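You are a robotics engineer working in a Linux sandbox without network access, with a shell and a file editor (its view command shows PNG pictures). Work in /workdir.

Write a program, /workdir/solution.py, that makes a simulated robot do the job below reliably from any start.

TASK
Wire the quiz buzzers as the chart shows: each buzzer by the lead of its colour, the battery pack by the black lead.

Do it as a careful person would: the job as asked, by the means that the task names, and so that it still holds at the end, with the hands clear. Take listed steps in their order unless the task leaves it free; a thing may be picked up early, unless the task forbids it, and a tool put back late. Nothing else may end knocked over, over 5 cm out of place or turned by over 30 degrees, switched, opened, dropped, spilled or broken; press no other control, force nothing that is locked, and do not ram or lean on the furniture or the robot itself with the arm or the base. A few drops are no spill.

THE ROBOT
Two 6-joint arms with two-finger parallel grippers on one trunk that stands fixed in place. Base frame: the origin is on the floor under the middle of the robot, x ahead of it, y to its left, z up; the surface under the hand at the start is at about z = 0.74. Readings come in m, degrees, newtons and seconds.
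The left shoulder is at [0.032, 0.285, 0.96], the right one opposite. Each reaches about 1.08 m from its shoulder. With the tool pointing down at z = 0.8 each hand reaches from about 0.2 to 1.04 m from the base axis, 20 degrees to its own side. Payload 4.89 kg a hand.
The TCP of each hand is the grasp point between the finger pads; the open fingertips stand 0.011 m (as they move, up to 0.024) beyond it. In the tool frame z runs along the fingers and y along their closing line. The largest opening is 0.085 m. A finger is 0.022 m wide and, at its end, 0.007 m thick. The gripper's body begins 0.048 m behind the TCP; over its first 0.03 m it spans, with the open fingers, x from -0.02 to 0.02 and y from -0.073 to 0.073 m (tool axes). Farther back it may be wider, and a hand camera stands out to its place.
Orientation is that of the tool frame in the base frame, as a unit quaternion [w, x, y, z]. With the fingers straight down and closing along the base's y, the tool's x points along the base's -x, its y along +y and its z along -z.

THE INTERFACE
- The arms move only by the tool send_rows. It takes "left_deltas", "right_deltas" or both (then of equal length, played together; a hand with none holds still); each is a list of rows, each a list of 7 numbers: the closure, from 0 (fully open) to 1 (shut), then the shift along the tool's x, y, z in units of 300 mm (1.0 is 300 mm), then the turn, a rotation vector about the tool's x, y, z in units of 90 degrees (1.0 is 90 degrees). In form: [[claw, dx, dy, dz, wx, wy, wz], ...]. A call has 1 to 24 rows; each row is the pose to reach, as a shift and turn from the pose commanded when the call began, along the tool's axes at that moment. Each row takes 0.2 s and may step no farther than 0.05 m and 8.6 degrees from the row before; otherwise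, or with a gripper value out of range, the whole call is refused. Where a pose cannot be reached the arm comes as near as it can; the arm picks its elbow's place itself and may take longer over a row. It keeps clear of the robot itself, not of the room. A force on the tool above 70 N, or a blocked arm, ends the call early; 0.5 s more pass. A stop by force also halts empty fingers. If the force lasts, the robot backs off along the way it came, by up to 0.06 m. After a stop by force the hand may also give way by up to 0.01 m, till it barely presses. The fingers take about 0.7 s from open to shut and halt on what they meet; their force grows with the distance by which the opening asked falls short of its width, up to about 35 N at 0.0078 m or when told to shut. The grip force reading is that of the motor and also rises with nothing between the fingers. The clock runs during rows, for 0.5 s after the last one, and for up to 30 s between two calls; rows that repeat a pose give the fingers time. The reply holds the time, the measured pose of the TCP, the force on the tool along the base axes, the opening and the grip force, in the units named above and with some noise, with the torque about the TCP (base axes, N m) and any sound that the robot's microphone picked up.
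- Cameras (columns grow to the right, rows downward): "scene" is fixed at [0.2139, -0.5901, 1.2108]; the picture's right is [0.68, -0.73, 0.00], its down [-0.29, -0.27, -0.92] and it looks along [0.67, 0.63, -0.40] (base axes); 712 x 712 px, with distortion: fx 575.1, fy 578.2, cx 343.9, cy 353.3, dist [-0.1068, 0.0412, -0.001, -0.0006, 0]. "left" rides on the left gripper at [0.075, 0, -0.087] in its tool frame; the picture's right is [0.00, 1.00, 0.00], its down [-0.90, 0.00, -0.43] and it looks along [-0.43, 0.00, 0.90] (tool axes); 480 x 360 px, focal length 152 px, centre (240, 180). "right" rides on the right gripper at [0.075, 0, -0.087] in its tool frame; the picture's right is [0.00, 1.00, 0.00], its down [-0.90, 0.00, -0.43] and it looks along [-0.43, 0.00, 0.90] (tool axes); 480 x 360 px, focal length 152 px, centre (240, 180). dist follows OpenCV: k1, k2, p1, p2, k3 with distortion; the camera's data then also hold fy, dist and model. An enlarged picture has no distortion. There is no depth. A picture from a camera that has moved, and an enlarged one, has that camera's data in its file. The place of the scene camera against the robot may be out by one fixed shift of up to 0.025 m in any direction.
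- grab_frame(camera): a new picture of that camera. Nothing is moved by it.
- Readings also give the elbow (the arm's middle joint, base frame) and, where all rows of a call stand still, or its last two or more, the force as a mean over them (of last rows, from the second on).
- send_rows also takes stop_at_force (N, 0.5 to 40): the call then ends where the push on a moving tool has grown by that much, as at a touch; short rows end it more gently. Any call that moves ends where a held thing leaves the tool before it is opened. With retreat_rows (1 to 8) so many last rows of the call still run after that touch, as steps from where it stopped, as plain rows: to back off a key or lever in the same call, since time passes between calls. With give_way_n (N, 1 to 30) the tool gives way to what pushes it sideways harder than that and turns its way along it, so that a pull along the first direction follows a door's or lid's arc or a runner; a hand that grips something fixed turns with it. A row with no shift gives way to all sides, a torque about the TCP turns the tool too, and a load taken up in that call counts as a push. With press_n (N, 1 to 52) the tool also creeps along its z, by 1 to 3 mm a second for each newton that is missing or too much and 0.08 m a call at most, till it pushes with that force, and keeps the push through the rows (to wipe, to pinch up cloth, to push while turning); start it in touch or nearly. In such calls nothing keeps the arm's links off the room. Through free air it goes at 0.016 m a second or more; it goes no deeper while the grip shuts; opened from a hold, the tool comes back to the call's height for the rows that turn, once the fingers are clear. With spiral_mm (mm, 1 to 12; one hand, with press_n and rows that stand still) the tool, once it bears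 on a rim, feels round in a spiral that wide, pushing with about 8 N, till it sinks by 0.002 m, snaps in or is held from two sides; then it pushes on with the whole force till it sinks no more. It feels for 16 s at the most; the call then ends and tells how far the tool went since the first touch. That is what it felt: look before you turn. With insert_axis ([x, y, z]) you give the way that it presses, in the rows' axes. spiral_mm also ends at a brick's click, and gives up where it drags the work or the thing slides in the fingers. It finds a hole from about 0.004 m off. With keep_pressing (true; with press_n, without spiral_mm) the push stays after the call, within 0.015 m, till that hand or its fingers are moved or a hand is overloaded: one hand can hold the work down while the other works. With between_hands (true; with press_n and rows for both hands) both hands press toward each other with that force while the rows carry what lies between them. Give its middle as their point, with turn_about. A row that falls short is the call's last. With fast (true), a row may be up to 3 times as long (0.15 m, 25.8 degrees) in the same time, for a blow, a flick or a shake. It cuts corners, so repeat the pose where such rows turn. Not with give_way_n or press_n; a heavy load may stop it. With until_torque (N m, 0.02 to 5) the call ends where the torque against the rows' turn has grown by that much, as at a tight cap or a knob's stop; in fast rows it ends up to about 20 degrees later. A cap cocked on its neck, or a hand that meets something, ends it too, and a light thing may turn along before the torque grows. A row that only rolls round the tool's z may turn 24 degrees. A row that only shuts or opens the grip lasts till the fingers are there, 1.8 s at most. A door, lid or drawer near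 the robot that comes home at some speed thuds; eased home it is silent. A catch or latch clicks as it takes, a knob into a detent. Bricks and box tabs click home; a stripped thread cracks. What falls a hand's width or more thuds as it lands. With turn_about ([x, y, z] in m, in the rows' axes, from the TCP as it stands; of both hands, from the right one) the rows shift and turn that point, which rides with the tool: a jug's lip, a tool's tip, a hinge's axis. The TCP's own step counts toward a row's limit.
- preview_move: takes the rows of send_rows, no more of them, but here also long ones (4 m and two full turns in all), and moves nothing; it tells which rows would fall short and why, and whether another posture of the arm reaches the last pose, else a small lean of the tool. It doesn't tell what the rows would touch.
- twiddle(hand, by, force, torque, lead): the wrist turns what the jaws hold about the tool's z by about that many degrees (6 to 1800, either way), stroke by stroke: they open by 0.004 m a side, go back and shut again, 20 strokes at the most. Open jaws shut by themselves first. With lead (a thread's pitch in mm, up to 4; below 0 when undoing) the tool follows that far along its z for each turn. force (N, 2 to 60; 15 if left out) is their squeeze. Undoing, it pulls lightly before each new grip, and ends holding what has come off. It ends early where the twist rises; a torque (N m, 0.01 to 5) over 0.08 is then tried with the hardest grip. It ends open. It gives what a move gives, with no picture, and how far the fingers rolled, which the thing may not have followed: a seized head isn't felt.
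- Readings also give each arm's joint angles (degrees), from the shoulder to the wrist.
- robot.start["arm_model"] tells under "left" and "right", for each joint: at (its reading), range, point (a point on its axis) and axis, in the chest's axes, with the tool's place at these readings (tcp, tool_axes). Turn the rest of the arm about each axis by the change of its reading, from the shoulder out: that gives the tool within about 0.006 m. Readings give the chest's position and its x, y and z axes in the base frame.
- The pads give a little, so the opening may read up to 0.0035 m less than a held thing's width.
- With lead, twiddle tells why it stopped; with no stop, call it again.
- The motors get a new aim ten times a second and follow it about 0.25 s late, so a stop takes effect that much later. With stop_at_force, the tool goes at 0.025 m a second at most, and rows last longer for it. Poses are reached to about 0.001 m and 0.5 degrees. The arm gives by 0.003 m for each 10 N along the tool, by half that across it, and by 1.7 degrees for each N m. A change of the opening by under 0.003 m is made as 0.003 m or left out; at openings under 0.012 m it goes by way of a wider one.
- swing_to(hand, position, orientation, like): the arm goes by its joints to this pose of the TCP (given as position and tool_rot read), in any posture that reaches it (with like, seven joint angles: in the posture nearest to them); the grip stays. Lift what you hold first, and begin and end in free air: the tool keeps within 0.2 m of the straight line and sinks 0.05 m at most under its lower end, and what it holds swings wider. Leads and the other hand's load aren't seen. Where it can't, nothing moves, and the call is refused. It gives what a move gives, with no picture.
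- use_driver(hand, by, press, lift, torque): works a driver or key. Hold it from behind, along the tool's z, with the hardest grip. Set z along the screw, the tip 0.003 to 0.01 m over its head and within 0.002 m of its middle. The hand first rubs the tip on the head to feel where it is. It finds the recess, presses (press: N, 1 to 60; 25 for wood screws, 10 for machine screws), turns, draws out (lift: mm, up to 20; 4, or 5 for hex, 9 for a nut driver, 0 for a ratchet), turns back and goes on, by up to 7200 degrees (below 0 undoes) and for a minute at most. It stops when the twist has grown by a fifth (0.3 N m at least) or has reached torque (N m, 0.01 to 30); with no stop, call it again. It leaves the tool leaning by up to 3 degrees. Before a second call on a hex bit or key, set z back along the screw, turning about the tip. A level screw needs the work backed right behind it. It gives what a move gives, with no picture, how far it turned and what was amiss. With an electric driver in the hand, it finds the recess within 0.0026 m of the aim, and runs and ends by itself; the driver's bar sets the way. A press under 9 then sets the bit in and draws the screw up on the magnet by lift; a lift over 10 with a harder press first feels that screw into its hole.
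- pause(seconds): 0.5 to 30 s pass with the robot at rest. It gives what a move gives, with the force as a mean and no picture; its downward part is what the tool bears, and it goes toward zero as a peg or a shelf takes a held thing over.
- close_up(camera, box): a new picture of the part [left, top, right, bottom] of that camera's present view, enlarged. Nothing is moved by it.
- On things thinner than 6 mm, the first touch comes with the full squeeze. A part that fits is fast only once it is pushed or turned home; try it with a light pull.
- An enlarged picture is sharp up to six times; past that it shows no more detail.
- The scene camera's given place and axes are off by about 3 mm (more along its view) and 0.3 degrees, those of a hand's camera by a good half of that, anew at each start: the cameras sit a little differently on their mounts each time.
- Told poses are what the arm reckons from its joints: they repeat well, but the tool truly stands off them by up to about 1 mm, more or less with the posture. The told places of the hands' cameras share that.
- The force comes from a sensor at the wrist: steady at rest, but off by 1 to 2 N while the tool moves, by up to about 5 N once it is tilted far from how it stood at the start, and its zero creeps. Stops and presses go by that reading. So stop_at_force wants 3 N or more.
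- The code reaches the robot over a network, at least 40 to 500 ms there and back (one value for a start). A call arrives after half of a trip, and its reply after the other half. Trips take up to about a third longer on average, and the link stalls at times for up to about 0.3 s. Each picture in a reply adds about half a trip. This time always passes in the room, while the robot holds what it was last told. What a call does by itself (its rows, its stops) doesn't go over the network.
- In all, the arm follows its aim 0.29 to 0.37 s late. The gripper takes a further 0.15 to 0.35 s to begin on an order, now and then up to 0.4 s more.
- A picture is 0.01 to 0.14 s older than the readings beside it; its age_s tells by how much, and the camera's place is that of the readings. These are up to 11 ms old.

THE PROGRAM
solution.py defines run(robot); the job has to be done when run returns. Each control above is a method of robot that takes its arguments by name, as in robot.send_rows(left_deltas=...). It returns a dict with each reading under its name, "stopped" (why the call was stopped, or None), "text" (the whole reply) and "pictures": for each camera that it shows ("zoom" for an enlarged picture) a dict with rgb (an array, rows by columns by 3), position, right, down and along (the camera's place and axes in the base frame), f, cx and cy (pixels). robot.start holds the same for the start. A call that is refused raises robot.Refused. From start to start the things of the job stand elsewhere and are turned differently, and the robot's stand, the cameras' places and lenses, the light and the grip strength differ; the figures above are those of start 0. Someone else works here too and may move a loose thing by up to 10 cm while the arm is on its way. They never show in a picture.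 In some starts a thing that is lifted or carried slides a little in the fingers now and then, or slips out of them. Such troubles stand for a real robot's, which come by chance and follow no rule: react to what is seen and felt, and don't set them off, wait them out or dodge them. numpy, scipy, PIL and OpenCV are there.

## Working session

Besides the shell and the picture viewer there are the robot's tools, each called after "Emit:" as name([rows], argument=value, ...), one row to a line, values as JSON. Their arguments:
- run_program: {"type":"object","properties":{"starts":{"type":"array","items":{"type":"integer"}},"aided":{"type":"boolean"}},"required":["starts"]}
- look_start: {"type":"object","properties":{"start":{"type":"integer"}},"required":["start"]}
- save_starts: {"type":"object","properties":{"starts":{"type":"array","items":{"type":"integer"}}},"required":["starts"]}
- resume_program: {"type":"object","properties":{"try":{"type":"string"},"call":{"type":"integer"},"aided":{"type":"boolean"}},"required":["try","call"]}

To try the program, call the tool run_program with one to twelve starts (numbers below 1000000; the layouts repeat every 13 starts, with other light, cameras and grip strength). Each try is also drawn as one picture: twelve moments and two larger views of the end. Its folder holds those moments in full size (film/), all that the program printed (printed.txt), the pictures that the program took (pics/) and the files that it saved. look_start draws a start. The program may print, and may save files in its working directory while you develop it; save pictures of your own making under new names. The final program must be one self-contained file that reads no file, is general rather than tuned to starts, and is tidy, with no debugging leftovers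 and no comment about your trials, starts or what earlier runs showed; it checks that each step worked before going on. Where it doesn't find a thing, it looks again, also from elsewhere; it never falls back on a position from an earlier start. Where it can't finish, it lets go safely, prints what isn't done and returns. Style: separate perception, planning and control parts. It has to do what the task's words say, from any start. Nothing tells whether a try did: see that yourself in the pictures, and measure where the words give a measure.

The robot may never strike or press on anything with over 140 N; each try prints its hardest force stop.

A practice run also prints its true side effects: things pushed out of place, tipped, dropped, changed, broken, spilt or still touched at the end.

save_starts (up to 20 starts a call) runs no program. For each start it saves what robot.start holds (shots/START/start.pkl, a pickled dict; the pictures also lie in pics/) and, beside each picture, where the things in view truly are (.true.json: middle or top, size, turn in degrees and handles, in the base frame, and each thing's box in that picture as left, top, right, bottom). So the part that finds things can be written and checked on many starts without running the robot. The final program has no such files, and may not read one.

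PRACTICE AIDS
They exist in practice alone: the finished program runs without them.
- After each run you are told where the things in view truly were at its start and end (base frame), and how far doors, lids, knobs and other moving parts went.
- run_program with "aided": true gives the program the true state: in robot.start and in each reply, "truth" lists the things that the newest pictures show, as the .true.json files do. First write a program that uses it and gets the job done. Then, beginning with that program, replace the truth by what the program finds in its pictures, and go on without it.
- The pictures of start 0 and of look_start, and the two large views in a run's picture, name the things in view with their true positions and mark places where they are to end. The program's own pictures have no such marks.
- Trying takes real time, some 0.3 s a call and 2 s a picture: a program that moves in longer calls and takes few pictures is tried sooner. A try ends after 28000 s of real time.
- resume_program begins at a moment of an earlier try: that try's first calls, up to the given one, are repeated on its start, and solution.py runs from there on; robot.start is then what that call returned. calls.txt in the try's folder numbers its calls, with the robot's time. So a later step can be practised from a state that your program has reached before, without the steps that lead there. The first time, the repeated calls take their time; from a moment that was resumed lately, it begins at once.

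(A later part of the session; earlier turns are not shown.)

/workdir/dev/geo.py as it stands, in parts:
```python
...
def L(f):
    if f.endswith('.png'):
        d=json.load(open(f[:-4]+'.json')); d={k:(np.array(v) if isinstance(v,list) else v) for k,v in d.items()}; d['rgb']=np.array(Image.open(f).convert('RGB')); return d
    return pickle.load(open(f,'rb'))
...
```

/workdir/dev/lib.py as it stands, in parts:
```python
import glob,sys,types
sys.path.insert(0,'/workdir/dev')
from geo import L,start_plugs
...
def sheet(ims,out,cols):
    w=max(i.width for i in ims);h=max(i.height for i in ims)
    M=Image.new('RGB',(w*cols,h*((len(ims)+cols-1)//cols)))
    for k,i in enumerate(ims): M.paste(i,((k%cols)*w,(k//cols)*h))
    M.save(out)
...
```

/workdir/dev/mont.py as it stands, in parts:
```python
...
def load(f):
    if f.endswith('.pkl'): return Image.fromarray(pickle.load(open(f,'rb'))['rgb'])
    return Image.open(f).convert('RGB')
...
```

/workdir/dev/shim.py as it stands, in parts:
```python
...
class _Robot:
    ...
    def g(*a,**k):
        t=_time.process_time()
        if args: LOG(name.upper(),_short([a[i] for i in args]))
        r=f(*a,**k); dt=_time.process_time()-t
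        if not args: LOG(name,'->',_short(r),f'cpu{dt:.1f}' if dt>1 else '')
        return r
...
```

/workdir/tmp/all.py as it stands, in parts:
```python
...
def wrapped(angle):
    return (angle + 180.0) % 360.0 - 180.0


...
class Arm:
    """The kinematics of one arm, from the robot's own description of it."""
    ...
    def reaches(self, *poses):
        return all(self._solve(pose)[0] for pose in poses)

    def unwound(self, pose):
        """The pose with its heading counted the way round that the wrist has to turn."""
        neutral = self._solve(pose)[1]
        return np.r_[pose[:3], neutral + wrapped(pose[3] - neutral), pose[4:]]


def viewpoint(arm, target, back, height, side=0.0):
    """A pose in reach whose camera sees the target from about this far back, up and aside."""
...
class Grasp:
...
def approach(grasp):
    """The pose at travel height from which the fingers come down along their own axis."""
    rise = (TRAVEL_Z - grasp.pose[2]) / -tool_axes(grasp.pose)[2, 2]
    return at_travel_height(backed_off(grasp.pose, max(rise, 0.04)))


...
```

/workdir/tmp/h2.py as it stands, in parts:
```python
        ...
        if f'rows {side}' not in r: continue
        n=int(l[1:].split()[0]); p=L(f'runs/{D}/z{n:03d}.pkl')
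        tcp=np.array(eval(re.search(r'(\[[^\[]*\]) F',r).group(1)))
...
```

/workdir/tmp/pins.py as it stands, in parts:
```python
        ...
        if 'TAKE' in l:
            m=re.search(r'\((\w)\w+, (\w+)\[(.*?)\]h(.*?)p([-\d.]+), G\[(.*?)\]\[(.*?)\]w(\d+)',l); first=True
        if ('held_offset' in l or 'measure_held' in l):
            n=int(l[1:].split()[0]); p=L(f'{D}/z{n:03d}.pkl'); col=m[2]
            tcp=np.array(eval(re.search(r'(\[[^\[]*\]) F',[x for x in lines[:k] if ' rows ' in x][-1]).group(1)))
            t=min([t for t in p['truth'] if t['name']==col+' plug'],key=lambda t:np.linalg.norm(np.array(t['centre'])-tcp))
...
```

Emit:
run_program(starts=[3,7,18,19,21], aided=true)

```text
start 3: the program ran to its end; ended at 1303 s after 448 calls; force stops 0; side effects: quiz yellow lead a is still touched; picture: runs/012_start3/film.png
truly, at the start (base frame, m): black lead middle [0.954, 0.39, 0.743]; black plug middle [0.84, 0.493, 0.748], turned 76.0 degrees; black plug middle [0.805, 0.353, 0.748], turned 76.0 degrees; red lead middle [0.94, 0.238, 0.743]; red plug middle [0.801, 0.261, 0.748], turned 91.0 degrees; red plug middle [0.803, 0.173, 0.748], turned 91.0 degrees; yellow lead middle [1.031, -0.158, 0.743]; yellow plug middle [0.908, -0.117, 0.748], turned 78.0 degrees; yellow plug middle [0.893, -0.19, 0.748], turned 78.0 degrees; green lead middle [0.972, -0.259, 0.743]; green plug middle [0.829, -0.239, 0.748], turned 97.0 degrees; green plug middle [0.838, -0.313, 0.748], turned 97.0 degrees; blue lead middle [0.877, -0.389, 0.743]; blue plug middle [0.732, -0.381, 0.748], turned 102.0 degrees; blue plug middle [0.747, -0.454, 0.748], turned 102.0 degrees
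truly, at the end (base frame, m): black lead middle [0.954, 0.39, 0.743]; black plug middle [0.84, 0.493, 0.748], turned 76.0 degrees; black plug middle [0.805, 0.353, 0.748], turned 76.0 degrees; red lead middle [0.94, 0.238, 0.743]; red plug middle [0.801, 0.261, 0.748], turned 91.0 degrees; red plug middle [0.803, 0.173, 0.748], turned 91.0 degrees; yellow lead middle [0.658, 0.063, 0.78]; yellow plug middle [0.814, -0.04, 0.855], turned -90.0 degrees; yellow plug middle [0.685, 0.23, 0.78], turned -90.0 degrees; green lead middle [0.972, -0.26, 0.743]; green plug middle [0.829, -0.239, 0.748], turned 97.0 degrees; green plug middle [0.838, -0.313, 0.748], turned 97.0 degrees; blue lead middle [0.877, -0.389, 0.743]; blue plug middle [0.732, -0.381, 0.748], turned 102.0 degrees; blue plug middle [0.747, -0.454, 0.748], turned 102.0 degrees; wiring chart middle [1.188, -0.05, 0.873], turned -87.0 degrees
over budget

start 7: the program ran to its end; ended at 1302 s after 427 calls; force stops 0; side effects: quiz red lead a is still touched; picture: runs/012_start7/film.png
truly, at the start (base frame, m): black lead middle [0.995, 0.485, 0.743]; black plug middle [0.843, 0.503, 0.748], turned 111.0 degrees; black plug middle [0.895, 0.369, 0.748], turned 111.0 degrees; red lead middle [0.936, 0.219, 0.743]; red plug middle [0.825, 0.235, 0.748], turned 77.0 degrees; red plug middle [0.805, 0.149, 0.748], turned 77.0 degrees; yellow lead middle [0.98, -0.219, 0.744]; yellow plug middle [0.875, -0.118, 0.748], turned 63.0 degrees; yellow plug middle [0.855, -0.167, 0.748], turned 48.0 degrees; green lead middle [0.952, -0.28, 0.744]; green plug middle [0.808, -0.243, 0.748], turned 89.0 degrees; green plug middle [0.818, -0.313, 0.748], turned 87.0 degrees;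 blue lead middle [0.975, -0.403, 0.743]; blue plug middle [0.835, -0.366, 0.748], turned 90.0 degrees; blue plug middle [0.835, -0.44, 0.748], turned 90.0 degrees
truly, at the end (base frame, m): black lead middle [0.995, 0.485, 0.743]; black plug middle [0.843, 0.503, 0.748], turned 111.0 degrees; black plug middle [0.895, 0.369, 0.748], turned 111.0 degrees; red lead middle [0.682, 0.164, 0.755]; red plug middle [0.664, 0.33, 0.778], turned 90.0 degrees; red plug middle [0.86, 0.046, 0.78], turned -90.0 degrees; yellow lead middle [0.98, -0.219, 0.744]; yellow plug middle [0.875, -0.118, 0.748], turned 63.0 degrees; yellow plug middle [0.855, -0.167, 0.748], turned 48.0 degrees; green lead middle [0.952, -0.28, 0.744]; green plug middle [0.808, -0.243, 0.748], turned 89.0 degrees; green plug middle [0.818, -0.313, 0.748], turned 87.0 degrees; blue lead middle [0.975, -0.403, 0.743]; blue plug middle [0.835, -0.366, 0.748], turned 90.0 degrees; blue plug middle [0.835, -0.44, 0.748], turned 90.0 degrees
over budget

start 18: the program ran to its end; ended at 932 s after 346 calls; force stops 0; side effects: none; picture: runs/012_start18/film.png
truly, at the start (base frame, m): black lead middle [0.991, 0.481, 0.743]; black plug middle [0.838, 0.487, 0.748], turned 116.0 degrees; black plug middle [0.9, 0.358, 0.748], turned 116.0 degrees; red lead middle [0.974, 0.227, 0.743]; red plug middle [0.846, 0.297, 0.748], turned 76.0 degrees; red plug middle [0.825, 0.212, 0.748], turned 76.0 degrees; yellow lead middle [0.919, -0.143, 0.743]; yellow plug middle [0.791, -0.064, 0.748], turned 82.0 degrees; yellow plug middle [0.809, -0.119, 0.748], turned 74.0 degrees; green lead middle [0.952, -0.285, 0.743]; green plug middle [0.819, -0.227, 0.748], turned 82.0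 degrees; green plug middle [0.809, -0.301, 0.748], turned 81.0 degrees; blue lead middle [0.855, -0.357, 0.743]; blue plug middle [0.722, -0.293, 0.748], turned 86.0 degrees; blue plug middle [0.716, -0.367, 0.748], turned 86.0 degrees
truly, at the end (base frame, m): black lead middle [0.661, 0.264, 0.772]; black plug middle [0.675, 0.435, 0.78], turned 90.0 degrees; black plug middle [0.85, 0.142, 0.78], turned -90.0 degrees; red lead middle [0.677, 0.165, 0.762]; red plug middle [0.685, 0.33, 0.78], turned 90.0 degrees; red plug middle [0.86, 0.046, 0.78], turned -90.0 degrees; yellow lead middle [0.685, 0.079, 0.758]; yellow plug middle [0.86, -0.042, 0.78], turned -90.0 degrees; yellow plug middle [0.685, 0.23, 0.78], turned -90.0 degrees; green lead middle [0.673, 0.0, 0.764]; green plug middle [0.86, 0.09, 0.78], turned -90.0 degrees; green plug middle [0.685, -0.13, 0.78], turned 90.0 degrees; blue lead middle [0.668, -0.076, 0.761]; blue plug middle [0.685, -0.23, 0.78], turned -90.0 degrees; blue plug middle [0.86, 0.002, 0.78], turned -90.0 degrees

start 19: the program ran to its end; ended at 1425 s after 594 calls; force stops 0; side effects: none; picture: runs/012_start19/film.png
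truly, at the start (base frame, m): black lead middle [0.923, 0.488, 0.743]; black plug middle [0.776, 0.531, 0.748], turned 102.0 degrees; black plug middle [0.806, 0.39, 0.748], turned 102.0 degrees; red lead middle [1.008, 0.293, 0.743]; red plug middle [0.861, 0.303, 0.748], turned 103.0 degrees; red plug middle [0.881, 0.218, 0.748], turned 103.0 degrees; yellow lead middle [0.826, -0.031, 0.744]; yellow plug middle [0.826, -0.063, 0.748], turned 127.0 degrees; yellow plug middle [0.87, -0.122, 0.748], turned 127.0 degrees; green lead middle [1.042, -0.271, 0.743]; green plug middle [0.903, -0.239, 0.748], turned 96.0 degrees; green plug middle [0.911, -0.313, 0.748], turned 96.0 degrees; blue lead middle [0.978, -0.47, 0.743]; blue plug middle [0.864, -0.381, 0.748], turned 67.0 degrees; blue plug middle [0.835, -0.449, 0.748], turned 67.0 degrees
truly, at the end (base frame, m): black lead middle [0.662, 0.264, 0.767]; black plug middle [0.675, 0.435, 0.78], turned 90.0 degrees; black plug middle [0.85, 0.142, 0.78], turned -90.0 degrees; red lead middle [0.676, 0.169, 0.766]; red plug middle [0.685, 0.33, 0.78], turned 90.0 degrees; red plug middle [0.86, 0.046, 0.78], turned -90.0 degrees; yellow lead middle [0.826, -0.031, 0.744]; yellow plug middle [0.826, -0.063, 0.748], turned 127.0 degrees; yellow plug middle [0.87, -0.122, 0.748], turned 126.0 degrees; green lead middle [0.667, -0.001, 0.767]; green plug middle [0.86, 0.09, 0.78], turned -90.0 degrees; green plug middle [0.685, -0.13, 0.78], turned 90.0 degrees; blue lead middle [0.669, -0.091, 0.77]; blue plug middle [0.86, 0.002, 0.78], turned -90.0 degrees; blue plug middle [0.685, -0.23, 0.78], turned 90.0 degrees
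Not done: the yellow lead, because the way to the plug is blocked.

start 21: the program ran to its end; ended at 1502 s after 517 calls; force stops 0; side effects: none; picture: runs/012_start21/film.png
truly, at the start (base frame, m): black lead middle [0.946, 0.487, 0.743]; black plug middle [0.794, 0.511, 0.748], turned 109.0 degrees; black plug middle [0.841, 0.375, 0.748], turned 109.0 degrees; red lead middle [1.048, 0.263, 0.743]; red plug middle [0.943, 0.31, 0.748], turned 90.0 degrees; red plug middle [0.944, 0.222, 0.748], turned 90.0 degrees; yellow lead middle [0.904, -0.135, 0.746]; yellow plug middle [0.828, -0.012, 0.748], turned 61.0 degrees; yellow plug middle [0.794, -0.078, 0.748], turned 62.0 degrees; green lead middle [0.997, -0.174, 0.743]; green plug middle [0.853, -0.166, 0.748], turned 102.0 degrees; green plug middle [0.868, -0.238, 0.748], turned 102.0 degrees; blue lead middle [0.918, -0.333, 0.743]; blue plug middle [0.783, -0.383, 0.748], turned 125.0 degrees; blue plug middle [0.826, -0.443, 0.748], turned 125.0 degrees
truly, at the end (base frame, m): black lead middle [0.662, 0.264, 0.772]; black plug middle [0.675, 0.435, 0.78], turned 90.0 degrees; black plug middle [0.85, 0.142, 0.78], turned -90.0 degrees; red lead middle [0.673, 0.099, 0.768]; red plug middle [0.86, 0.046, 0.78], turned -90.0 degrees; red plug middle [0.622, 0.28, 0.759], turned 52.0 degrees; yellow lead middle [0.689, 0.069, 0.761]; yellow plug middle [0.685, 0.23, 0.78], turned 90.0 degrees; yellow plug middle [0.86, -0.042, 0.78], turned -90.0 degrees; green lead middle [0.667, 0.016, 0.759]; green plug middle [0.685, -0.13, 0.78], turned -90.0 degrees; green plug middle [0.86, 0.09, 0.78], turned -90.0 degrees; blue lead middle [0.668, -0.089, 0.769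]; blue plug middle [0.86, 0.002, 0.78], turned -90.0 degrees; blue plug middle [0.685, -0.23, 0.78], turned 90.0 degrees
over budget
```

```bash
cd /workdir; cat > dev/sm <<'E'
#!/usr/bin/env python3
# compact event summary of runs
import sys,re
for D in sys.argv[1:]:
    out=f'== {D}'; last=None
    for l in open(f'/workdir/runs/{D}/log.txt'):
        m=re.match(r'\[(\d+) t(\d+)\] *(.*)',l)
        if not m: continue
        n,t,s=m.groups()
        if s.startswith('CONNECT'):
            c=re.search(r'\((\w+)',s)[1]
            if c!=last: out+=f'\n{n} t{t} {c}:'; last=c
        elif s.startswith('TRIAL'): out+=f'\n{n} t{t} '+re.sub(r"[{}':]|\.0\b",'',s[6:])+' |'; last=None
        elif s.startswith('TAKE'): out+=f' T{n}'
        elif s.startswith('SETBACK'): out+=f" <{n} {re.sub(r'^(the|its) ','',s[8:])}>"
        elif s.startswith(('DRAW_OUT','UNPLUG','REGRIP','INSPECT','CRASH','OVER','LAY_DOWN','END')): out+=' '+s.split()[0]+(f' t{t}' if s[:3] in('END','OVE') else '')
        elif 'press_n' in s:
            f=float(re.search(r"'press_n': ([\d.]+)",s)[1]); out+=' '+('S' if 'spiral' in s else 'f' if f<15 else 'p' if f<20 else 'P')+('!' if 'snap' in s else '')
        elif s.startswith('rows'):
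            for w in ('pop','thud','left the tool','above 70','blocked'):
                if w in s: out+=f' [{n} {w}]'
    print(out)
E
dev/sm 012_start3 012_start7 012_start18 012_start21; dev/sm 012_start19 | cut -c1-420
```

```text
== 012_start3
36 t57 yellow: T43 f P! p T73 f P! p [95 pop]
95 t257 lift 0.0085, gp 3, p 0, z 0, lean 0 | f P! p [106 pop]
106 t279 lift 0.0085, gp 10, p -8, z 0, lean 0 | f S f f P P P P <119 plug jams in the socket> LAY_DOWN
124 t340 yellow: T132 f P! p [152 pop]
152 t415 lift 0, gp 3, p -8, z -0.002, lean 0 | <152 plug cannot be put in from this grasp> LAY_DOWN
157 t437 yellow: T165 f P! p [186 pop]
186 t514 lift 0, gp 10, p 8, z 0, lean 0 | f S f f P P P P <198 plug jams in the socket> LAY_DOWN
203 t578 yellow: T211 f P! p [231 pop]
231 t653 lift 0.005, gp 3, p 12, z -0.002, lean 0 | f S f f P P P P <243 plug jams in the socket> LAY_DOWN
248 t714 yellow: T256 f P! p [276 pop]
276 t789 lift 0.005, gp 10, p -8, z 0, lean 8 | f S f f P P P P <288 plug jams in the socket> LAY_DOWN
293 t851 yellow: T301 f P! p [321 pop]
321 t927 lift 0.0085, gp 10, p 8, z 0, lean 0 | f S f f P P P P <334 plug jams in the socket> LAY_DOWN
339 t990 yellow: T347 f P! p [368 pop]
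368 t1067 lift 0.005, gp 10, p -8, z 0.004, lean 0 | f S f f P P P P <381 plug jams in the socket> LAY_DOWN
386 t1131 yellow: T394 f P! p [415 pop]
415 t1208 lift 0.0085, gp 3, p 0, z 0.004, lean 8 | f S f P! p [428 pop]
428 t1238 lift 0, gp 3, p -4, z 0, lean 8 | <428 plug cannot be put in from this grasp> LAY_DOWN
433 t1260 yellow: T441 OVER t1303 END t1303
== 012_start7
40 t80 red: T46 f P P! p T76 f P P! p [98 pop]
98 t273 lift 0.0085, gp 10, p -8, z 0.004, lean 0 | f S f f P P P P! p [116 pop]
116 t338 lift 0.0085, gp 10, p 0, z 0, lean 0 | f P! p [128 pop]
128 t363 lift 0, gp 10, p 12, z 0, lean 0 | f S f S f f P P P P <148 plug jams in the socket> LAY_DOWN
153 t469 red: T159 f P! p [181 pop]
181 t542 lift 0.0085, gp 3, p 8, z 0, lean 0 | f S f f P P P! p [198 pop]
198 t591 lift 0.0085, gp 3, p -4, z 0, lean 8 | f S f f P! p [213 pop]
213 t628 lift 0, gp 10, p 4, z -0.002, lean 0 | f S f P P P! p [229 pop]
229 t676 lift 0.005, gp 10, p 4, z 0.004, lean 8 | f S f f P! p [244 pop]
244 t720 lift 0.0085, gp 10, p -8, z 0, lean 8 | f S f P! p [257 pop]
257 t762 lift 0.005, gp 3, p 8, z 0, lean 8 | f S f P! p [271 pop]
271 t803 lift 0.005, gp 3, p 0, z -0.002, lean 0 | f S f P P! p [286 pop]
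286 t842 lift 0, gp 10, p 12, z -0.002, lean 8 | f S f S f f P P P P <306 plug jams in the socket> LAY_DOWN
311 t947 red: T317 f P! p [338 pop]
338 t1018 lift 0.0085, gp 10, p -8, z -0.002, lean 0 | f S f S f S f f P P! p [367 pop]
367 t1128 lift 0, gp 3, p -4, z 0, lean 8 | f S f f P! p [382 pop]
382 t1166 lift 0, gp 3, p 0, z 0.004, lean 8 | f S f P! p [396 pop]
396 t1201 lift 0.0085, gp 3, p 8, z 0, lean 0 | f S f f P P P! p [412 pop]
412 t1250 lift 0, gp 10, p 8, z 0.002, lean 0 | f S f S f f OVER t1302 END t1302
== 012_start18
41 t66 yellow: T48 f P! p T79 f P! p
95 t236 red: T101 f P! p T130 f P! p
147 t389 black: T165 f P! p T195 f P! p
212 t567 green: T219 f P! p T248 f S f P! p
266 t734 blue: T276 f P! p T306 f S f P! p INSPECT END t932
== 012_start21
39 t68 yellow: T50 f S f P P! p T84 f S f S f f P P P P <111 plug jams in the socket> LAY_DOWN T122 f P P P! p
139 t397 red: T145 <147 way to the plug is blocked> T153 <155 way to the plug is blocked> T161 <163 way to the plug is blocked> T169 <171 way to the plug is blocked> T177 <179 way to the plug is blocked> T185 f S f S f f P P P P <220 plug jams in the socket> LAY_DOWN T231 <237 fingers did not close on the plug alone> T245 f P P! p <273 plug cannot be grasped>
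273 t767 green: T280 <282 way to the plug is blocked> T288 f P! p T317 f S f P! p
336 t964 black: T343 f S f P! p T374 f S f P! p
392 t1147 blue: T399 f S f P! p T431 f P! p INSPECT
471 t1356 red: <477 plug cannot be grasped> <483 plug cannot be grasped> UNPLUG T487 [493 pop] f P! p T515 OVER t1502 END t1502
== 012_start19
40 t69 yellow: T51 <53 way to the plug is blocked> T59 <61 way to the plug is blocked> T71 <73 way to the plug is blocked> T79 <81 way to the plug is blocked> T91 <93 way to the plug is blocked> T99 <101 way to the plug is blocked> T111 <113 way to the plug is blocked> T119 <121 way to the plug is blocked> T131 <133 way to the plug is blocked>
133 t218 red: T140 f P! p T170 f P! p
187 t387 green: T194 f P! p T223 f P! p
240 t553 black: T247 f P! p T276 f P! p
293 t714 blue: T300 f P! p T330 f P! p INSPECT
359 t900 yellow: T369 <371 way to the plug is blocked> T377 <379 way to the plug is blocked> T389 <391 way to the plug is blocked> T397 <399 way to the plug is blocked> T409 <411 way to the plug is blocked> T417 <419 way to the plug is blocked> T429 <431 way to the plug is blocked> T439 <441 way to the plug is blocked> T453 <455 way to the plug is blocked> INSPECT T481 <483 way to the plug is blocked> T491 <493 way t
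```

```bash
cd /workdir && dev/lg 012_start19 50 61 200 | grep -vE "colour_share|loose_plugs"; echo; dev/lg 012_start21 144 155 200| grep -vE "colour_share|loose_plugs|measure"; dev/lg 012_start21 279 283 200| grep -vE "colour_share|loose_plugs|measure"; echo; dev/lg 012_start3 186 198 200; dev/lg 012_start3 276 288 200
```

```text
[50]  r 5  [0.9118, -0.0794, 0.8987] F [-0.7, -0.5, 0.8] w 0.0852 
[51] measure_plug -> yellow[ 878.4 -118.   748. ]h-143.7p-0.0 
[51] choose_grasp -> G[ 888.9 -117.4  770.9][-144.   -5.  -14.]w23 cpu1.2
[51] TAKE (right, yellow[ 878.4 -118.   748. ]h-143.7p-0.0, G[ 888.9 -117.4  770.9][-144.   -5.  -14.]w23)
[52]  r 24  [0.9037, -0.1018, 0.8899] F [-0.1, 0.1, 0.4] w 0.0228 
[53] SETBACK the way to the plug is blocked
[53] CONNECT (yellow, 1)
[54]  r 11  [0.8599, -0.2303, 1.0182] F [-0.1, -0.1, 0.3] w 0.0852 
[56]  r 7  [0.9315, -0.1594, 0.8869] F [-0.5, -0.1, 0.4] w 0.0852 
[58]  r 5  [0.9105, -0.0784, 0.899] F [-0.5, -0.4, 0.5] w 0.0852 
[59] measure_plug -> yellow[ 878.2 -118.1  748. ]h-143.6p-0.0 
[59] choose_grasp -> G[ 888.8 -117.4  770.9][-144.   -5.  -14.]w23 cpu1.1
[59] TAKE (right, yellow[ 878.2 -118.1  748. ]h-143.6p-0.0, G[ 888.8 -117.4  770.9][-144.   -5.  -14.]w23)
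[60]  r 24  [0.9043, -0.1008, 0.89] F [-0.3, 0.3, 0.4] w 0.0228 
[61] SETBACK the way to the plug is blocked
[61] CONNECT (yellow, 2)

[144]  l 5  [0.9861, 0.2638, 0.8986] F [0.2, 0.3, -0.2] w 0.0851 
[145] choose_grasp -> G[963.6 228.6 771.5][171.  -5.  14.]w34 
[145] TAKE (left, red[953.7 222.6 748. ]h179.9p0.0, G[963.6 228.6 771.5][171.  -5.  14.]w34)
[146]  l 24  [0.9792, 0.2628, 0.8938] F [0.5, 0.5, -0.2] w 0.0337 
[147] SETBACK the way to the plug is blocked
[147] CONNECT (red, 1)
[148]  l 8  [0.9723, 0.3294, 1.0319] F [0.1, 0.7, 0.0] w 0.0851 
[150]  l 6  [0.9853, 0.2701, 0.8986] F [0.1, 0.9, -0.1] w 0.0851 
[152]  l 5  [0.986, 0.3511, 0.8994] F [0.0, 0.5, -0.3] w 0.0851 
[153] choose_grasp -> G[963.1 310.8 767.3][171.  -5.   0.]w34 
[153] TAKE (left, red[953.8 310.6 748. ]h-180.0p-0.0, G[963.1 310.8 767.3][171.  -5.   0.]w34)
[154]  l 24  [0.9703, 0.3342, 0.8882] F [0.3, 0.4, -0.4] w 0.034 
[155] SETBACK the way to the plug is blocked
[155] CONNECT (red, 2)
[279]  r 5  [0.9191, -0.1225, 0.887] F [1.0, -0.1, -0.9] w 0.0851 
[280] choose_grasp -> G[ 877.4 -165.6  771.1][-167.    3.  -14.]w34 
[280] TAKE (right, green[ 867.1 -162.   748. ]h-167.5p-0.0, G[ 877.4 -165.6  771.1][-167.    3.  -14.]w34)
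[281]  r 24  [0.9045, -0.1511, 0.8812] F [1.6, -0.4, 0.0] w 0.0344 
[282] SETBACK the way to the plug is blocked
[282] CONNECT (green, 1)
[283]  r 14  [0.8593, -0.2299, 1.0183] F [1.2, -0.7, -0.3] w 0.0851 

[186]  r 14  [0.8012, -0.0402, 0.7944] F [0.6, 0.1, -1.0] w 0.016 heard: pop
[186] TRIAL {lift: 0.0, gp: 10.0, p: 8.0, z: 0.0, lean: 0.0}
[186] PLUG_IN (unit socket 4[866.8 -40.  780. ])
[187]  r 4 g6 [0.7972, -0.0419, 0.7922] F [0.2, 0.4, -2.0] w 0.016 
[188] colour_share -> 0.87 
[188] plug_offset -> [ 0.0008 -0.0038] 
[188] find_socket -> unit socket 4[865.2 -44.6 780. ] 
[189]  r 3 g6 [0.8085, -0.0434, 0.793] F [-0.6, -0.4, -1.6] w 0.016 
[190]  r 12 {press_n: 11.0} [0.8146, -0.0429, 0.7932] F [-12.0, -1.0, 0.7] T [-0.05, -0.11, -0.11] A [-0.3 17.7  0.1] w 0.016 
[191]  r 6 {press_n: 11.0, spiral_mm: 6.0} [0.8245, -0.0419, 0.7909] F [-1.8, -0.7, -1.5] T [0.07, 0.04, -0.01] A [-0.2 13.3 -0.3] w 0.016 went: [0.0099, 0.0008, -0.0022] | stop 6: sank
[192]  r 14 {press_n: 11.0} [0.8238, -0.042, 0.7882] F [-12.7, -1.3, 4.6] T [0.03, 0.44, -0.05] A [-0.3 16.9  0.1] w 0.016 
[193]  r 14 {press_n: 11.0} [0.8239, -0.0422, 0.7886] F [-11.8, 0.7, -0.7] T [0.07, 0.47, 0.03] A [-0.2 16.6  0.1] w 0.016 
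[193] feel_in -> True 
[194]  r 10 {press_n: 26.0} [0.8239, -0.0421, 0.7889] F [-25.4, -2.1, -0.7] T [0.03, 0.45, -0.03] A [-0.2 16.3 -0.1] w 0.016 
[195]  r 10 {press_n: 26.0} [0.824, -0.0421, 0.789] F [-25.2, -2.2, -0.8] T [0.03, 0.48, -0.04] A [-0.4 16.2 -0.1] w 0.016 
[196]  r 22 {press_n: 26.0} [0.8251, -0.0418, 0.7899] F [-27.7, -0.7, -1.2] T [-0.01, 0.43, -0.19] A [-0.3 16.7 -0.2] w 0.016 
[197]  r 22 {press_n: 26.0} [0.8379, -0.0424, 0.7921] F [-13.0, 1.5, -1.0] T [-0.03, 0.29, 0.01] A [ 0.  17.1  0.2] w 0.016 
[197] push_home -> False 
[198]  r 11  [0.807, -0.0438, 0.7916] F [0.5, -0.4, -1.7] w 0.016 
[198] SETBACK the plug jams in the socket
[198] LAY_DOWN (unit socket 4[866.8 -40.  780. ])
[198] resting_pose -> [ 0.7226 -0.0115  0.7619 -0.2191 17.87    0.004 ] 
[276]  r 14  [0.8001, -0.0403, 0.7987] F [0.3, 0.1, -0.5] w 0.016 heard: pop
[276] TRIAL {lift: 0.005, gp: 10.0, p: -8.0, z: 0.0, lean: 8.0}
[276] PLUG_IN (unit socket 4[866.8 -40.  780. ])
[277]  r 4 g6 [0.8015, -0.0416, 0.7991] F [0.5, 0.4, -0.5] w 0.016 
[278] colour_share -> 0.85 
[278] plug_offset -> [-0.0019 -0.0042] 
[278] find_socket -> unit socket 4[865.5 -44.8 780. ] 
[279]  r 3 g6 [0.8116, -0.0438, 0.7989] F [-0.3, 0.6, -1.1] w 0.016 
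[280]  r 12 {press_n: 11.0} [0.8186, -0.0431, 0.7978] F [-10.8, 0.2, 1.0] T [-0.11, 0.14, -0.04] A [-0.3  1.1  0. ] w 0.016 
[281]  r 6 {press_n: 11.0, spiral_mm: 6.0} [0.825, -0.0423, 0.8045] F [-0.7, 0.8, -0.7] T [-0.05, -0.03, -0.02] A [-0.2  1.5  0.7] w 0.016 went: [0.0066, 0.0006, 0.0065] | stop 6: sank
[282]  r 14 {press_n: 11.0} [0.8253, -0.042, 0.8048] F [-10.2, -1.6, 2.2] T [-0.09, 0.13, -0.1] A [-0.3  1.   0. ] w 0.016 
[283]  r 14 {press_n: 11.0} [0.825, -0.0421, 0.8041] F [-11.5, 2.1, 10.6] T [-0.02, -0.22, 0.03] A [-0.1  1.9 -0.1] w 0.016 
[283] feel_in -> True 
[284]  r 10 {press_n: 26.0} [0.8259, -0.0417, 0.804] F [-25.2, -2.4, 10.3] T [-0.01, 0.05, -0.11] A [-0.3  1.  -0.5] w 0.016 
[285]  r 10 {press_n: 26.0} [0.826, -0.0419, 0.8041] F [-25.1, 0.5, 7.7] T [0.04, 0.14, -0.04] A [-0.2  0.8 -0.3] w 0.016 
[286]  r 22 {press_n: 26.0} [0.8289, -0.042, 0.8019] F [-26.2, 0.1, 4.3] T [-0.13, 0.18, -0.02] A [-0.   0.7 -0.3] w 0.016 
[287]  r 22 {press_n: 26.0} [0.8455, -0.0424, 0.7989] F [-8.9, 3.8, -7.9] T [-0.02, 0.38, 0.11] A [ 0.1  0.5 -0.1] w 0.016 
[287] push_home -> False 
[288]  r 12  [0.8094, -0.0438, 0.8025] F [0.2, 0.4, -0.6] w 0.016 
[288] SETBACK the plug jams in the socket
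[288] LAY_DOWN (unit socket 4[866.8 -40.  780. ])
[288] resting_pose -> [ 0.7261 -0.0116  0.768  -0.2465  1.7558 -0.0178] 
```

```bash
cd /workdir && cat > dev/ins.py <<'E'
import sys,re,glob; sys.path.insert(0,'/workdir/dev')
from lib import *
# per take: grasp style, true pose before the grasp and at line-up, and what the presses did
def true_plug(p,col,c):
    return min([t for t in p['truth'] if t['name']==col+' plug'],key=lambda t:np.linalg.norm(np.array(t['centre'])*1000-c))
for D in sys.argv[1:]:
    lines=open(f'runs/{D}/log.txt').read().splitlines(); print('==',D,end=''); out=''; want=None
    for k,l in enumerate(lines):
        n=int(l[1:].split()[0]) if l.startswith('[') else 0
        if 'TAKE' in l:
            m=re.search(r'\((\w)\w+, (\w+)\[(.*?)\]h(.*?)p([-\d.]+), G\[(.*?)\]\[(.*?)\]w(\d+)',l); col=m[2]; c=np.array(m[3].split(),float); g=np.array(m[6].split(),float); a=np.array(m[7].split(),float)
            if 'way to the plug' not in out: print(out)
            out=f'{n} {m[1]} {col} {c[0]:.0f},{c[1]:.0f} h{float(m[4]):.0f} z{c[2]:.0f} p{float(m[5]):.0f} G p{a[1]:.0f} r{a[2]:.0f} tw{wrapped(a[0]-float(m[4])):.0f} dz{g[2]-c[2]:.0f} |'; want='pre'
        if 'PLUG_IN' in l: want='LINE'
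        if ' pic z' in l and want:
            p=L(f'runs/{D}/z{n:03d}.pkl'); tcp=np.array(eval(re.search(r'(\[[^\[]*\]) F',[x for x in lines[:k] if ' rows ' in x][-1]).group(1)))*1000
            if p.get('truth'):
                t=true_plug(p,col,tcp); tilt=t['tilt']-90; z=t['centre'][2]*1000-(10 if col!='black' else 0)*np.sin(np.radians(tilt))
                out+=f" {want} z{z:.0f} p{tilt}"
            want=None
        if 'press_n' in l:
            f=float(re.search(r"'press_n': ([\d.]+)",l)[1]); w=re.search(r'first touch: (\[.*?\])',l)
            out+=' '+('S'+(str([round(1000*v) for v in eval(w[1])]).replace(' ','') if w else '') if 'spiral' in l else 'f' if f<15 else 'p' if f<20 else 'P')+('!' if 'snap' in l else '')
        if 'SETBACK' in l: out+=' <'+l.split('SETBACK')[1][5:25]+'>'
    print(out)
E
python3 dev/ins.py 012_start18 012_start21 012_start19 | cut -c1-200
cat > tmp/r2.py <<'E'
import sys,pickle; sys.path.insert(0,'/workdir/dev')
from lib import *
d=pickle.load(open('shots/8/start.pkl','rb'))
A={s:Arm(d['arm_model'][s],d['chest position'],d['chest axes']) for s in ('left','right')}
a=A['left']; s=viewpoint(a,np.array([.9538,.3106,.748]),0.03,0.22,0.04); g=approach(Grasp(np.array([.9631,.3108,.7673,171,-5,0]),0,None))
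print(s,g,a.unwound(s),a.unwound(g),a.reaches(g),a.limits)
for t in np.linspace(0,1,8):
    p=a.unwound(s)+(a.unwound(g)-a.unwound(s))*t; print(p,a.reaches(p))
E
python3 tmp/r2.py; sed -n 146,148p runs/012_start21/calls.txt | cut -c1-400
```

```text
== 012_start18
48 r yellow 804,-65 h172 z748 p0 G p3 r0 tw0 dz19 | pre z748 p0 LINE z780 p1 f P! p
79 l yellow 640,187 h91 z748 p0 G p18 r0 tw0 dz21 | pre z748 p0 LINE z779 p0 f P! p
101 l red 833,209 h166 z748 p0 G p3 r0 tw0 dz19 | pre z748 p0 LINE z780 p-1 f P! p
130 l red 619,300 h78 z748 p0 G p10 r0 tw-0 dz20 | pre z748 p0 LINE z780 p1 f P! p
165 l black 899,356 h-154 z748 p-0 G p10 r7 tw-0 dz22 | pre z748 p0 LINE z781 p0 f P! p
195 l black 604,453 h70 z748 p0 G p10 r0 tw0 dz20 | pre z748 p0 LINE z779 p0 f P! p
219 r green 833,-228 h171 z748 p0 G p10 r0 tw-0 dz20 | pre z748 p0 LINE z780 p0 f P! p
248 r green 610,-105 h-75 z748 p-0 G p10 r0 tw0 dz20 | pre z748 p0 LINE z780 p0 f S[2,0,-1] f P! p
276 r blue 730,-366 h176 z748 p0 G p10 r-0 tw9 dz20 | pre z748 p0 LINE z780 p1 f P! p
306 r blue 648,-189 h-65 z748 p-0 G p10 r0 tw-0 dz20 | pre z748 p0 LINE z778 p0 f S[18,-1,1] f P! p
== 012_start21
50 r yellow 807,-81 h152 z748 p0 G p10 r-7 tw-0 dz22 | pre z748 p0 LINE z779 p3 f S[6,0,1] f P P! p
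84 l yellow 623,162 h99 z748 p0 G p10 r0 tw-0 dz20 | pre z753 p19 LINE z785 p19 f S[0,-6,-1] f S[5,0,-7] f f P P P P <plug jams in the soc>
122 l yellow 633,250 h73 z748 p0 G p10 r0 tw-0 dz20 | pre z751 p0 LINE z781 p-1 f P P P! p
185 l red 954,311 h179 z749 p-11 G p-1 r-2 tw-9 dz18 | pre z748 p0 LINE z779 p16 f S[0,-6,-2] f S[0,-1,0] f f P P P P <plug jams in the soc>
231 l red 732,79 h4 z748 p0 G p10 r0 tw-0 dz20 | pre z751 p0 <fingers did not clos>
245 l red 732,80 h4 z748 p0 G p10 r0 tw-0 dz20 | pre z751 p0 LINE z779 p2 f P P! p <plug cannot be grasp>
288 r green 882,-234 h-168 z748 p-0 G p3 r-7 tw0 dz21 | pre z748 p0 LINE z780 p0 f P! p
317 r green 661,-108 h-82 z748 p-0 G p26 r0 tw9 dz21 | pre z748 p0 LINE z779 p0 f S[2,-1,2] f P! p
343 l black 842,374 h-161 z748 p-0 G p10 r0 tw-0 dz20 | pre z748 p0 LINE z780 p3 f S[0,0,0] f P! p
374 l black 611,454 h73 z748 p0 G p10 r0 tw0 dz20 | pre z748 p0 LINE z780 p0 f S[2,-1,1] f P! p
399 r blue 796,-375 h-145 z748 p-0 G p10 r0 tw-0 dz24 | pre z748 p0 LINE z780 p2 f S[6,-1,2] f P! p
431 r blue 610,-209 h-80 z748 p-0 G p10 r0 tw0 dz20 | pre z748 p0 LINE z781 p0 f P! p <plug cannot be grasp> <plug cannot be grasp>
487 l red 850,47 h0 z780 p0 G p10 r0 tw0 dz14 | pre z780 p0 LINE z780 p0 f P! p
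515 l red 621,272 h82 z762 p-29 G p-19 r0 tw-0 dz16 |
== 012_start19
140 l red 891,221 h-167 z748 p-0 G p10 r7 tw-0 dz22 | pre z748 p0 LINE z780 p0 f P! p
170 l red 602,318 h82 z748 p0 G p10 r0 tw0 dz20 | pre z748 p0 LINE z780 p0 f P! p
194 r green 913,-240 h-174 z748 p-0 G p3 r0 tw9 dz19 | pre z748 p0 LINE z781 p0 f P! p
223 r green 594,-121 h-89 z748 p-0 G p10 r0 tw0 dz20 | pre z748 p0 LINE z780 p0 f P! p
247 l black 805,391 h-168 z748 p-0 G p10 r0 tw9 dz20 | pre z748 p0 LINE z780 p-1 f P! p
276 l black 606,453 h71 z748 p0 G p10 r0 tw0 dz20 | pre z748 p0 LINE z780 p0 f P! p
300 r blue 873,-388 h157 z748 p0 G p10 r0 tw-0 dz20 | pre z748 p0 LINE z780 p0 f P! p
330 r blue 608,-238 h-79 z748 p-0 G p10 r-0 tw0 dz20 | pre z748 p0 LINE z780 p0 f P! p
577 r yellow 878,-118 h-144 z748 p-0 G p-5 r-14 tw-0 dz23 | <way to the plug is b> pre z748 p0
[ 0.9856  0.3506  0.8989  0.     12.2551  0.    ] [  0.9538   0.3123   0.875  171.      -5.       0.    ] [ 0.9856  0.3506  0.8989  0.     12.2551  0.    ] [  0.9538   0.3123   0.875  171.      -5.       0.    ] True [[-167.  167.]
 [ -92.  109.]
 [  16.  150.]
 [ -63.  270.]
 [-167.  167.]
 [-172.  172.]]
[ 0.9856  0.3506  0.8989  0.     12.2551  0.    ] True
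[ 0.981   0.3451  0.8955 24.4286  9.7901  0.    ] True
[ 0.9765  0.3396  0.8921 48.8571  7.3251  0.    ] True
[ 0.9719  0.3342  0.8887 73.2857  4.8601  0.    ] False
[ 0.9674  0.3287  0.8852 97.7143  2.3951  0.    ] False
[  0.9629   0.3232   0.8818 122.1429  -0.07     0.    ] False
[  0.9583   0.3177   0.8784 146.5714  -2.535    0.    ] True
[  0.9538   0.3123   0.875  171.      -5.       0.    ] True
146 408.6 s send_rows
147 411.1 s send_rows
148 411.2 s close_up
```

```bash
cd /workdir && sed -n 143,147p runs/012_start21/calls.txt; grep -E "^\[(14[4-7]|15[2-5]|18[4-9]) " runs/012_start21/log.txt | cut -c1-170; python3 - <<'E'
import sys; sys.path.insert(0,'/workdir/dev')
from lib import *
ims=[]
for D,n in (('012_start21',84),('012_start21',231),('012_start21',269),('012_start21',271),('012_start21',475),('012_start21',515)):
    while not glob.glob(f'runs/{D}/z{n:03d}.pkl'): n-=1
    im=Image.fromarray(L(f'runs/{D}/z{n:03d}.pkl')['rgb']).rotate(180); ImageDraw.Draw(im).text((2,2),f'{n}',fill=(255,0,255)); ims.append(im)
sheet(ims,'tmp/a.png',3)
E
```

```text
143 403.1 s close_up
144 404.9 s send_rows
145 405.1 s close_up
146 408.6 s send_rows
147 411.1 s send_rows
[144 t405]   rows l 5  [0.9861, 0.2638, 0.8986] F [0.2, 0.3, -0.2] w 0.0851 
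[145 t405]   pic z145
[145 t405] measure_plug -> red[953.7 222.6 748. ]h179.9p0.0 
[145 t405] choose_grasp -> G[963.6 228.6 771.5][171.  -5.  14.]w34 
[145 t405] TAKE (left, red[953.7 222.6 748. ]h179.9p0.0, G[963.6 228.6 771.5][171.  -5.  14.]w34)
[146 t409]   rows l 24  [0.9792, 0.2628, 0.8938] F [0.5, 0.5, -0.2] w 0.0337 
[147 t409] SETBACK the way to the plug is blocked
[147 t409] CONNECT (red, 1)
[152 t415]   rows l 5  [0.986, 0.3511, 0.8994] F [0.0, 0.5, -0.3] w 0.0851 
[153 t415]   pic z153
[153 t415] measure_plug -> red[953.8 310.6 748. ]h-180.0p-0.0 
[153 t415] choose_grasp -> G[963.1 310.8 767.3][171.  -5.   0.]w34 
[153 t415] TAKE (left, red[953.8 310.6 748. ]h-180.0p-0.0, G[963.1 310.8 767.3][171.  -5.   0.]w34)
[154 t420]   rows l 24  [0.9703, 0.3342, 0.8882] F [0.3, 0.4, -0.4] w 0.034 
[155 t420] SETBACK the way to the plug is blocked
[155 t420] CONNECT (red, 2)
[184 t465]   rows l 5  [0.9852, 0.3513, 0.8986] F [0.2, 0.3, 0.3] w 0.0851 
[185 t465]   pic z185
[185 t465] measure_plug -> red[953.6 310.8 749. ]h178.9p-11.4 
[185 t465] choose_grasp -> G[957.1 310.2 767.2][170.  -1.  -2.]w34 
[185 t465] TAKE (left, red[953.6 310.8 749. ]h178.9p-11.4, G[957.1 310.2 767.2][170.  -1.  -2.]w34)
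[186 t471]   rows l 24  [0.9616, 0.3177, 0.881] F [0.7, -0.1, 0.5] w 0.034 
[187 t474]   rows l 9  [0.9541, 0.3072, 0.8749] F [0.5, 0.3, 0.4] w 0.034 
[188 t478]   rows l 5 {'stop_at_force': 6.0} [0.9561, 0.3094, 0.8024] F [0.1, 0.4, 0.4] w 0.034 
[189 t478]   pic z189
[189 t478] colour_share -> 0.78 
```

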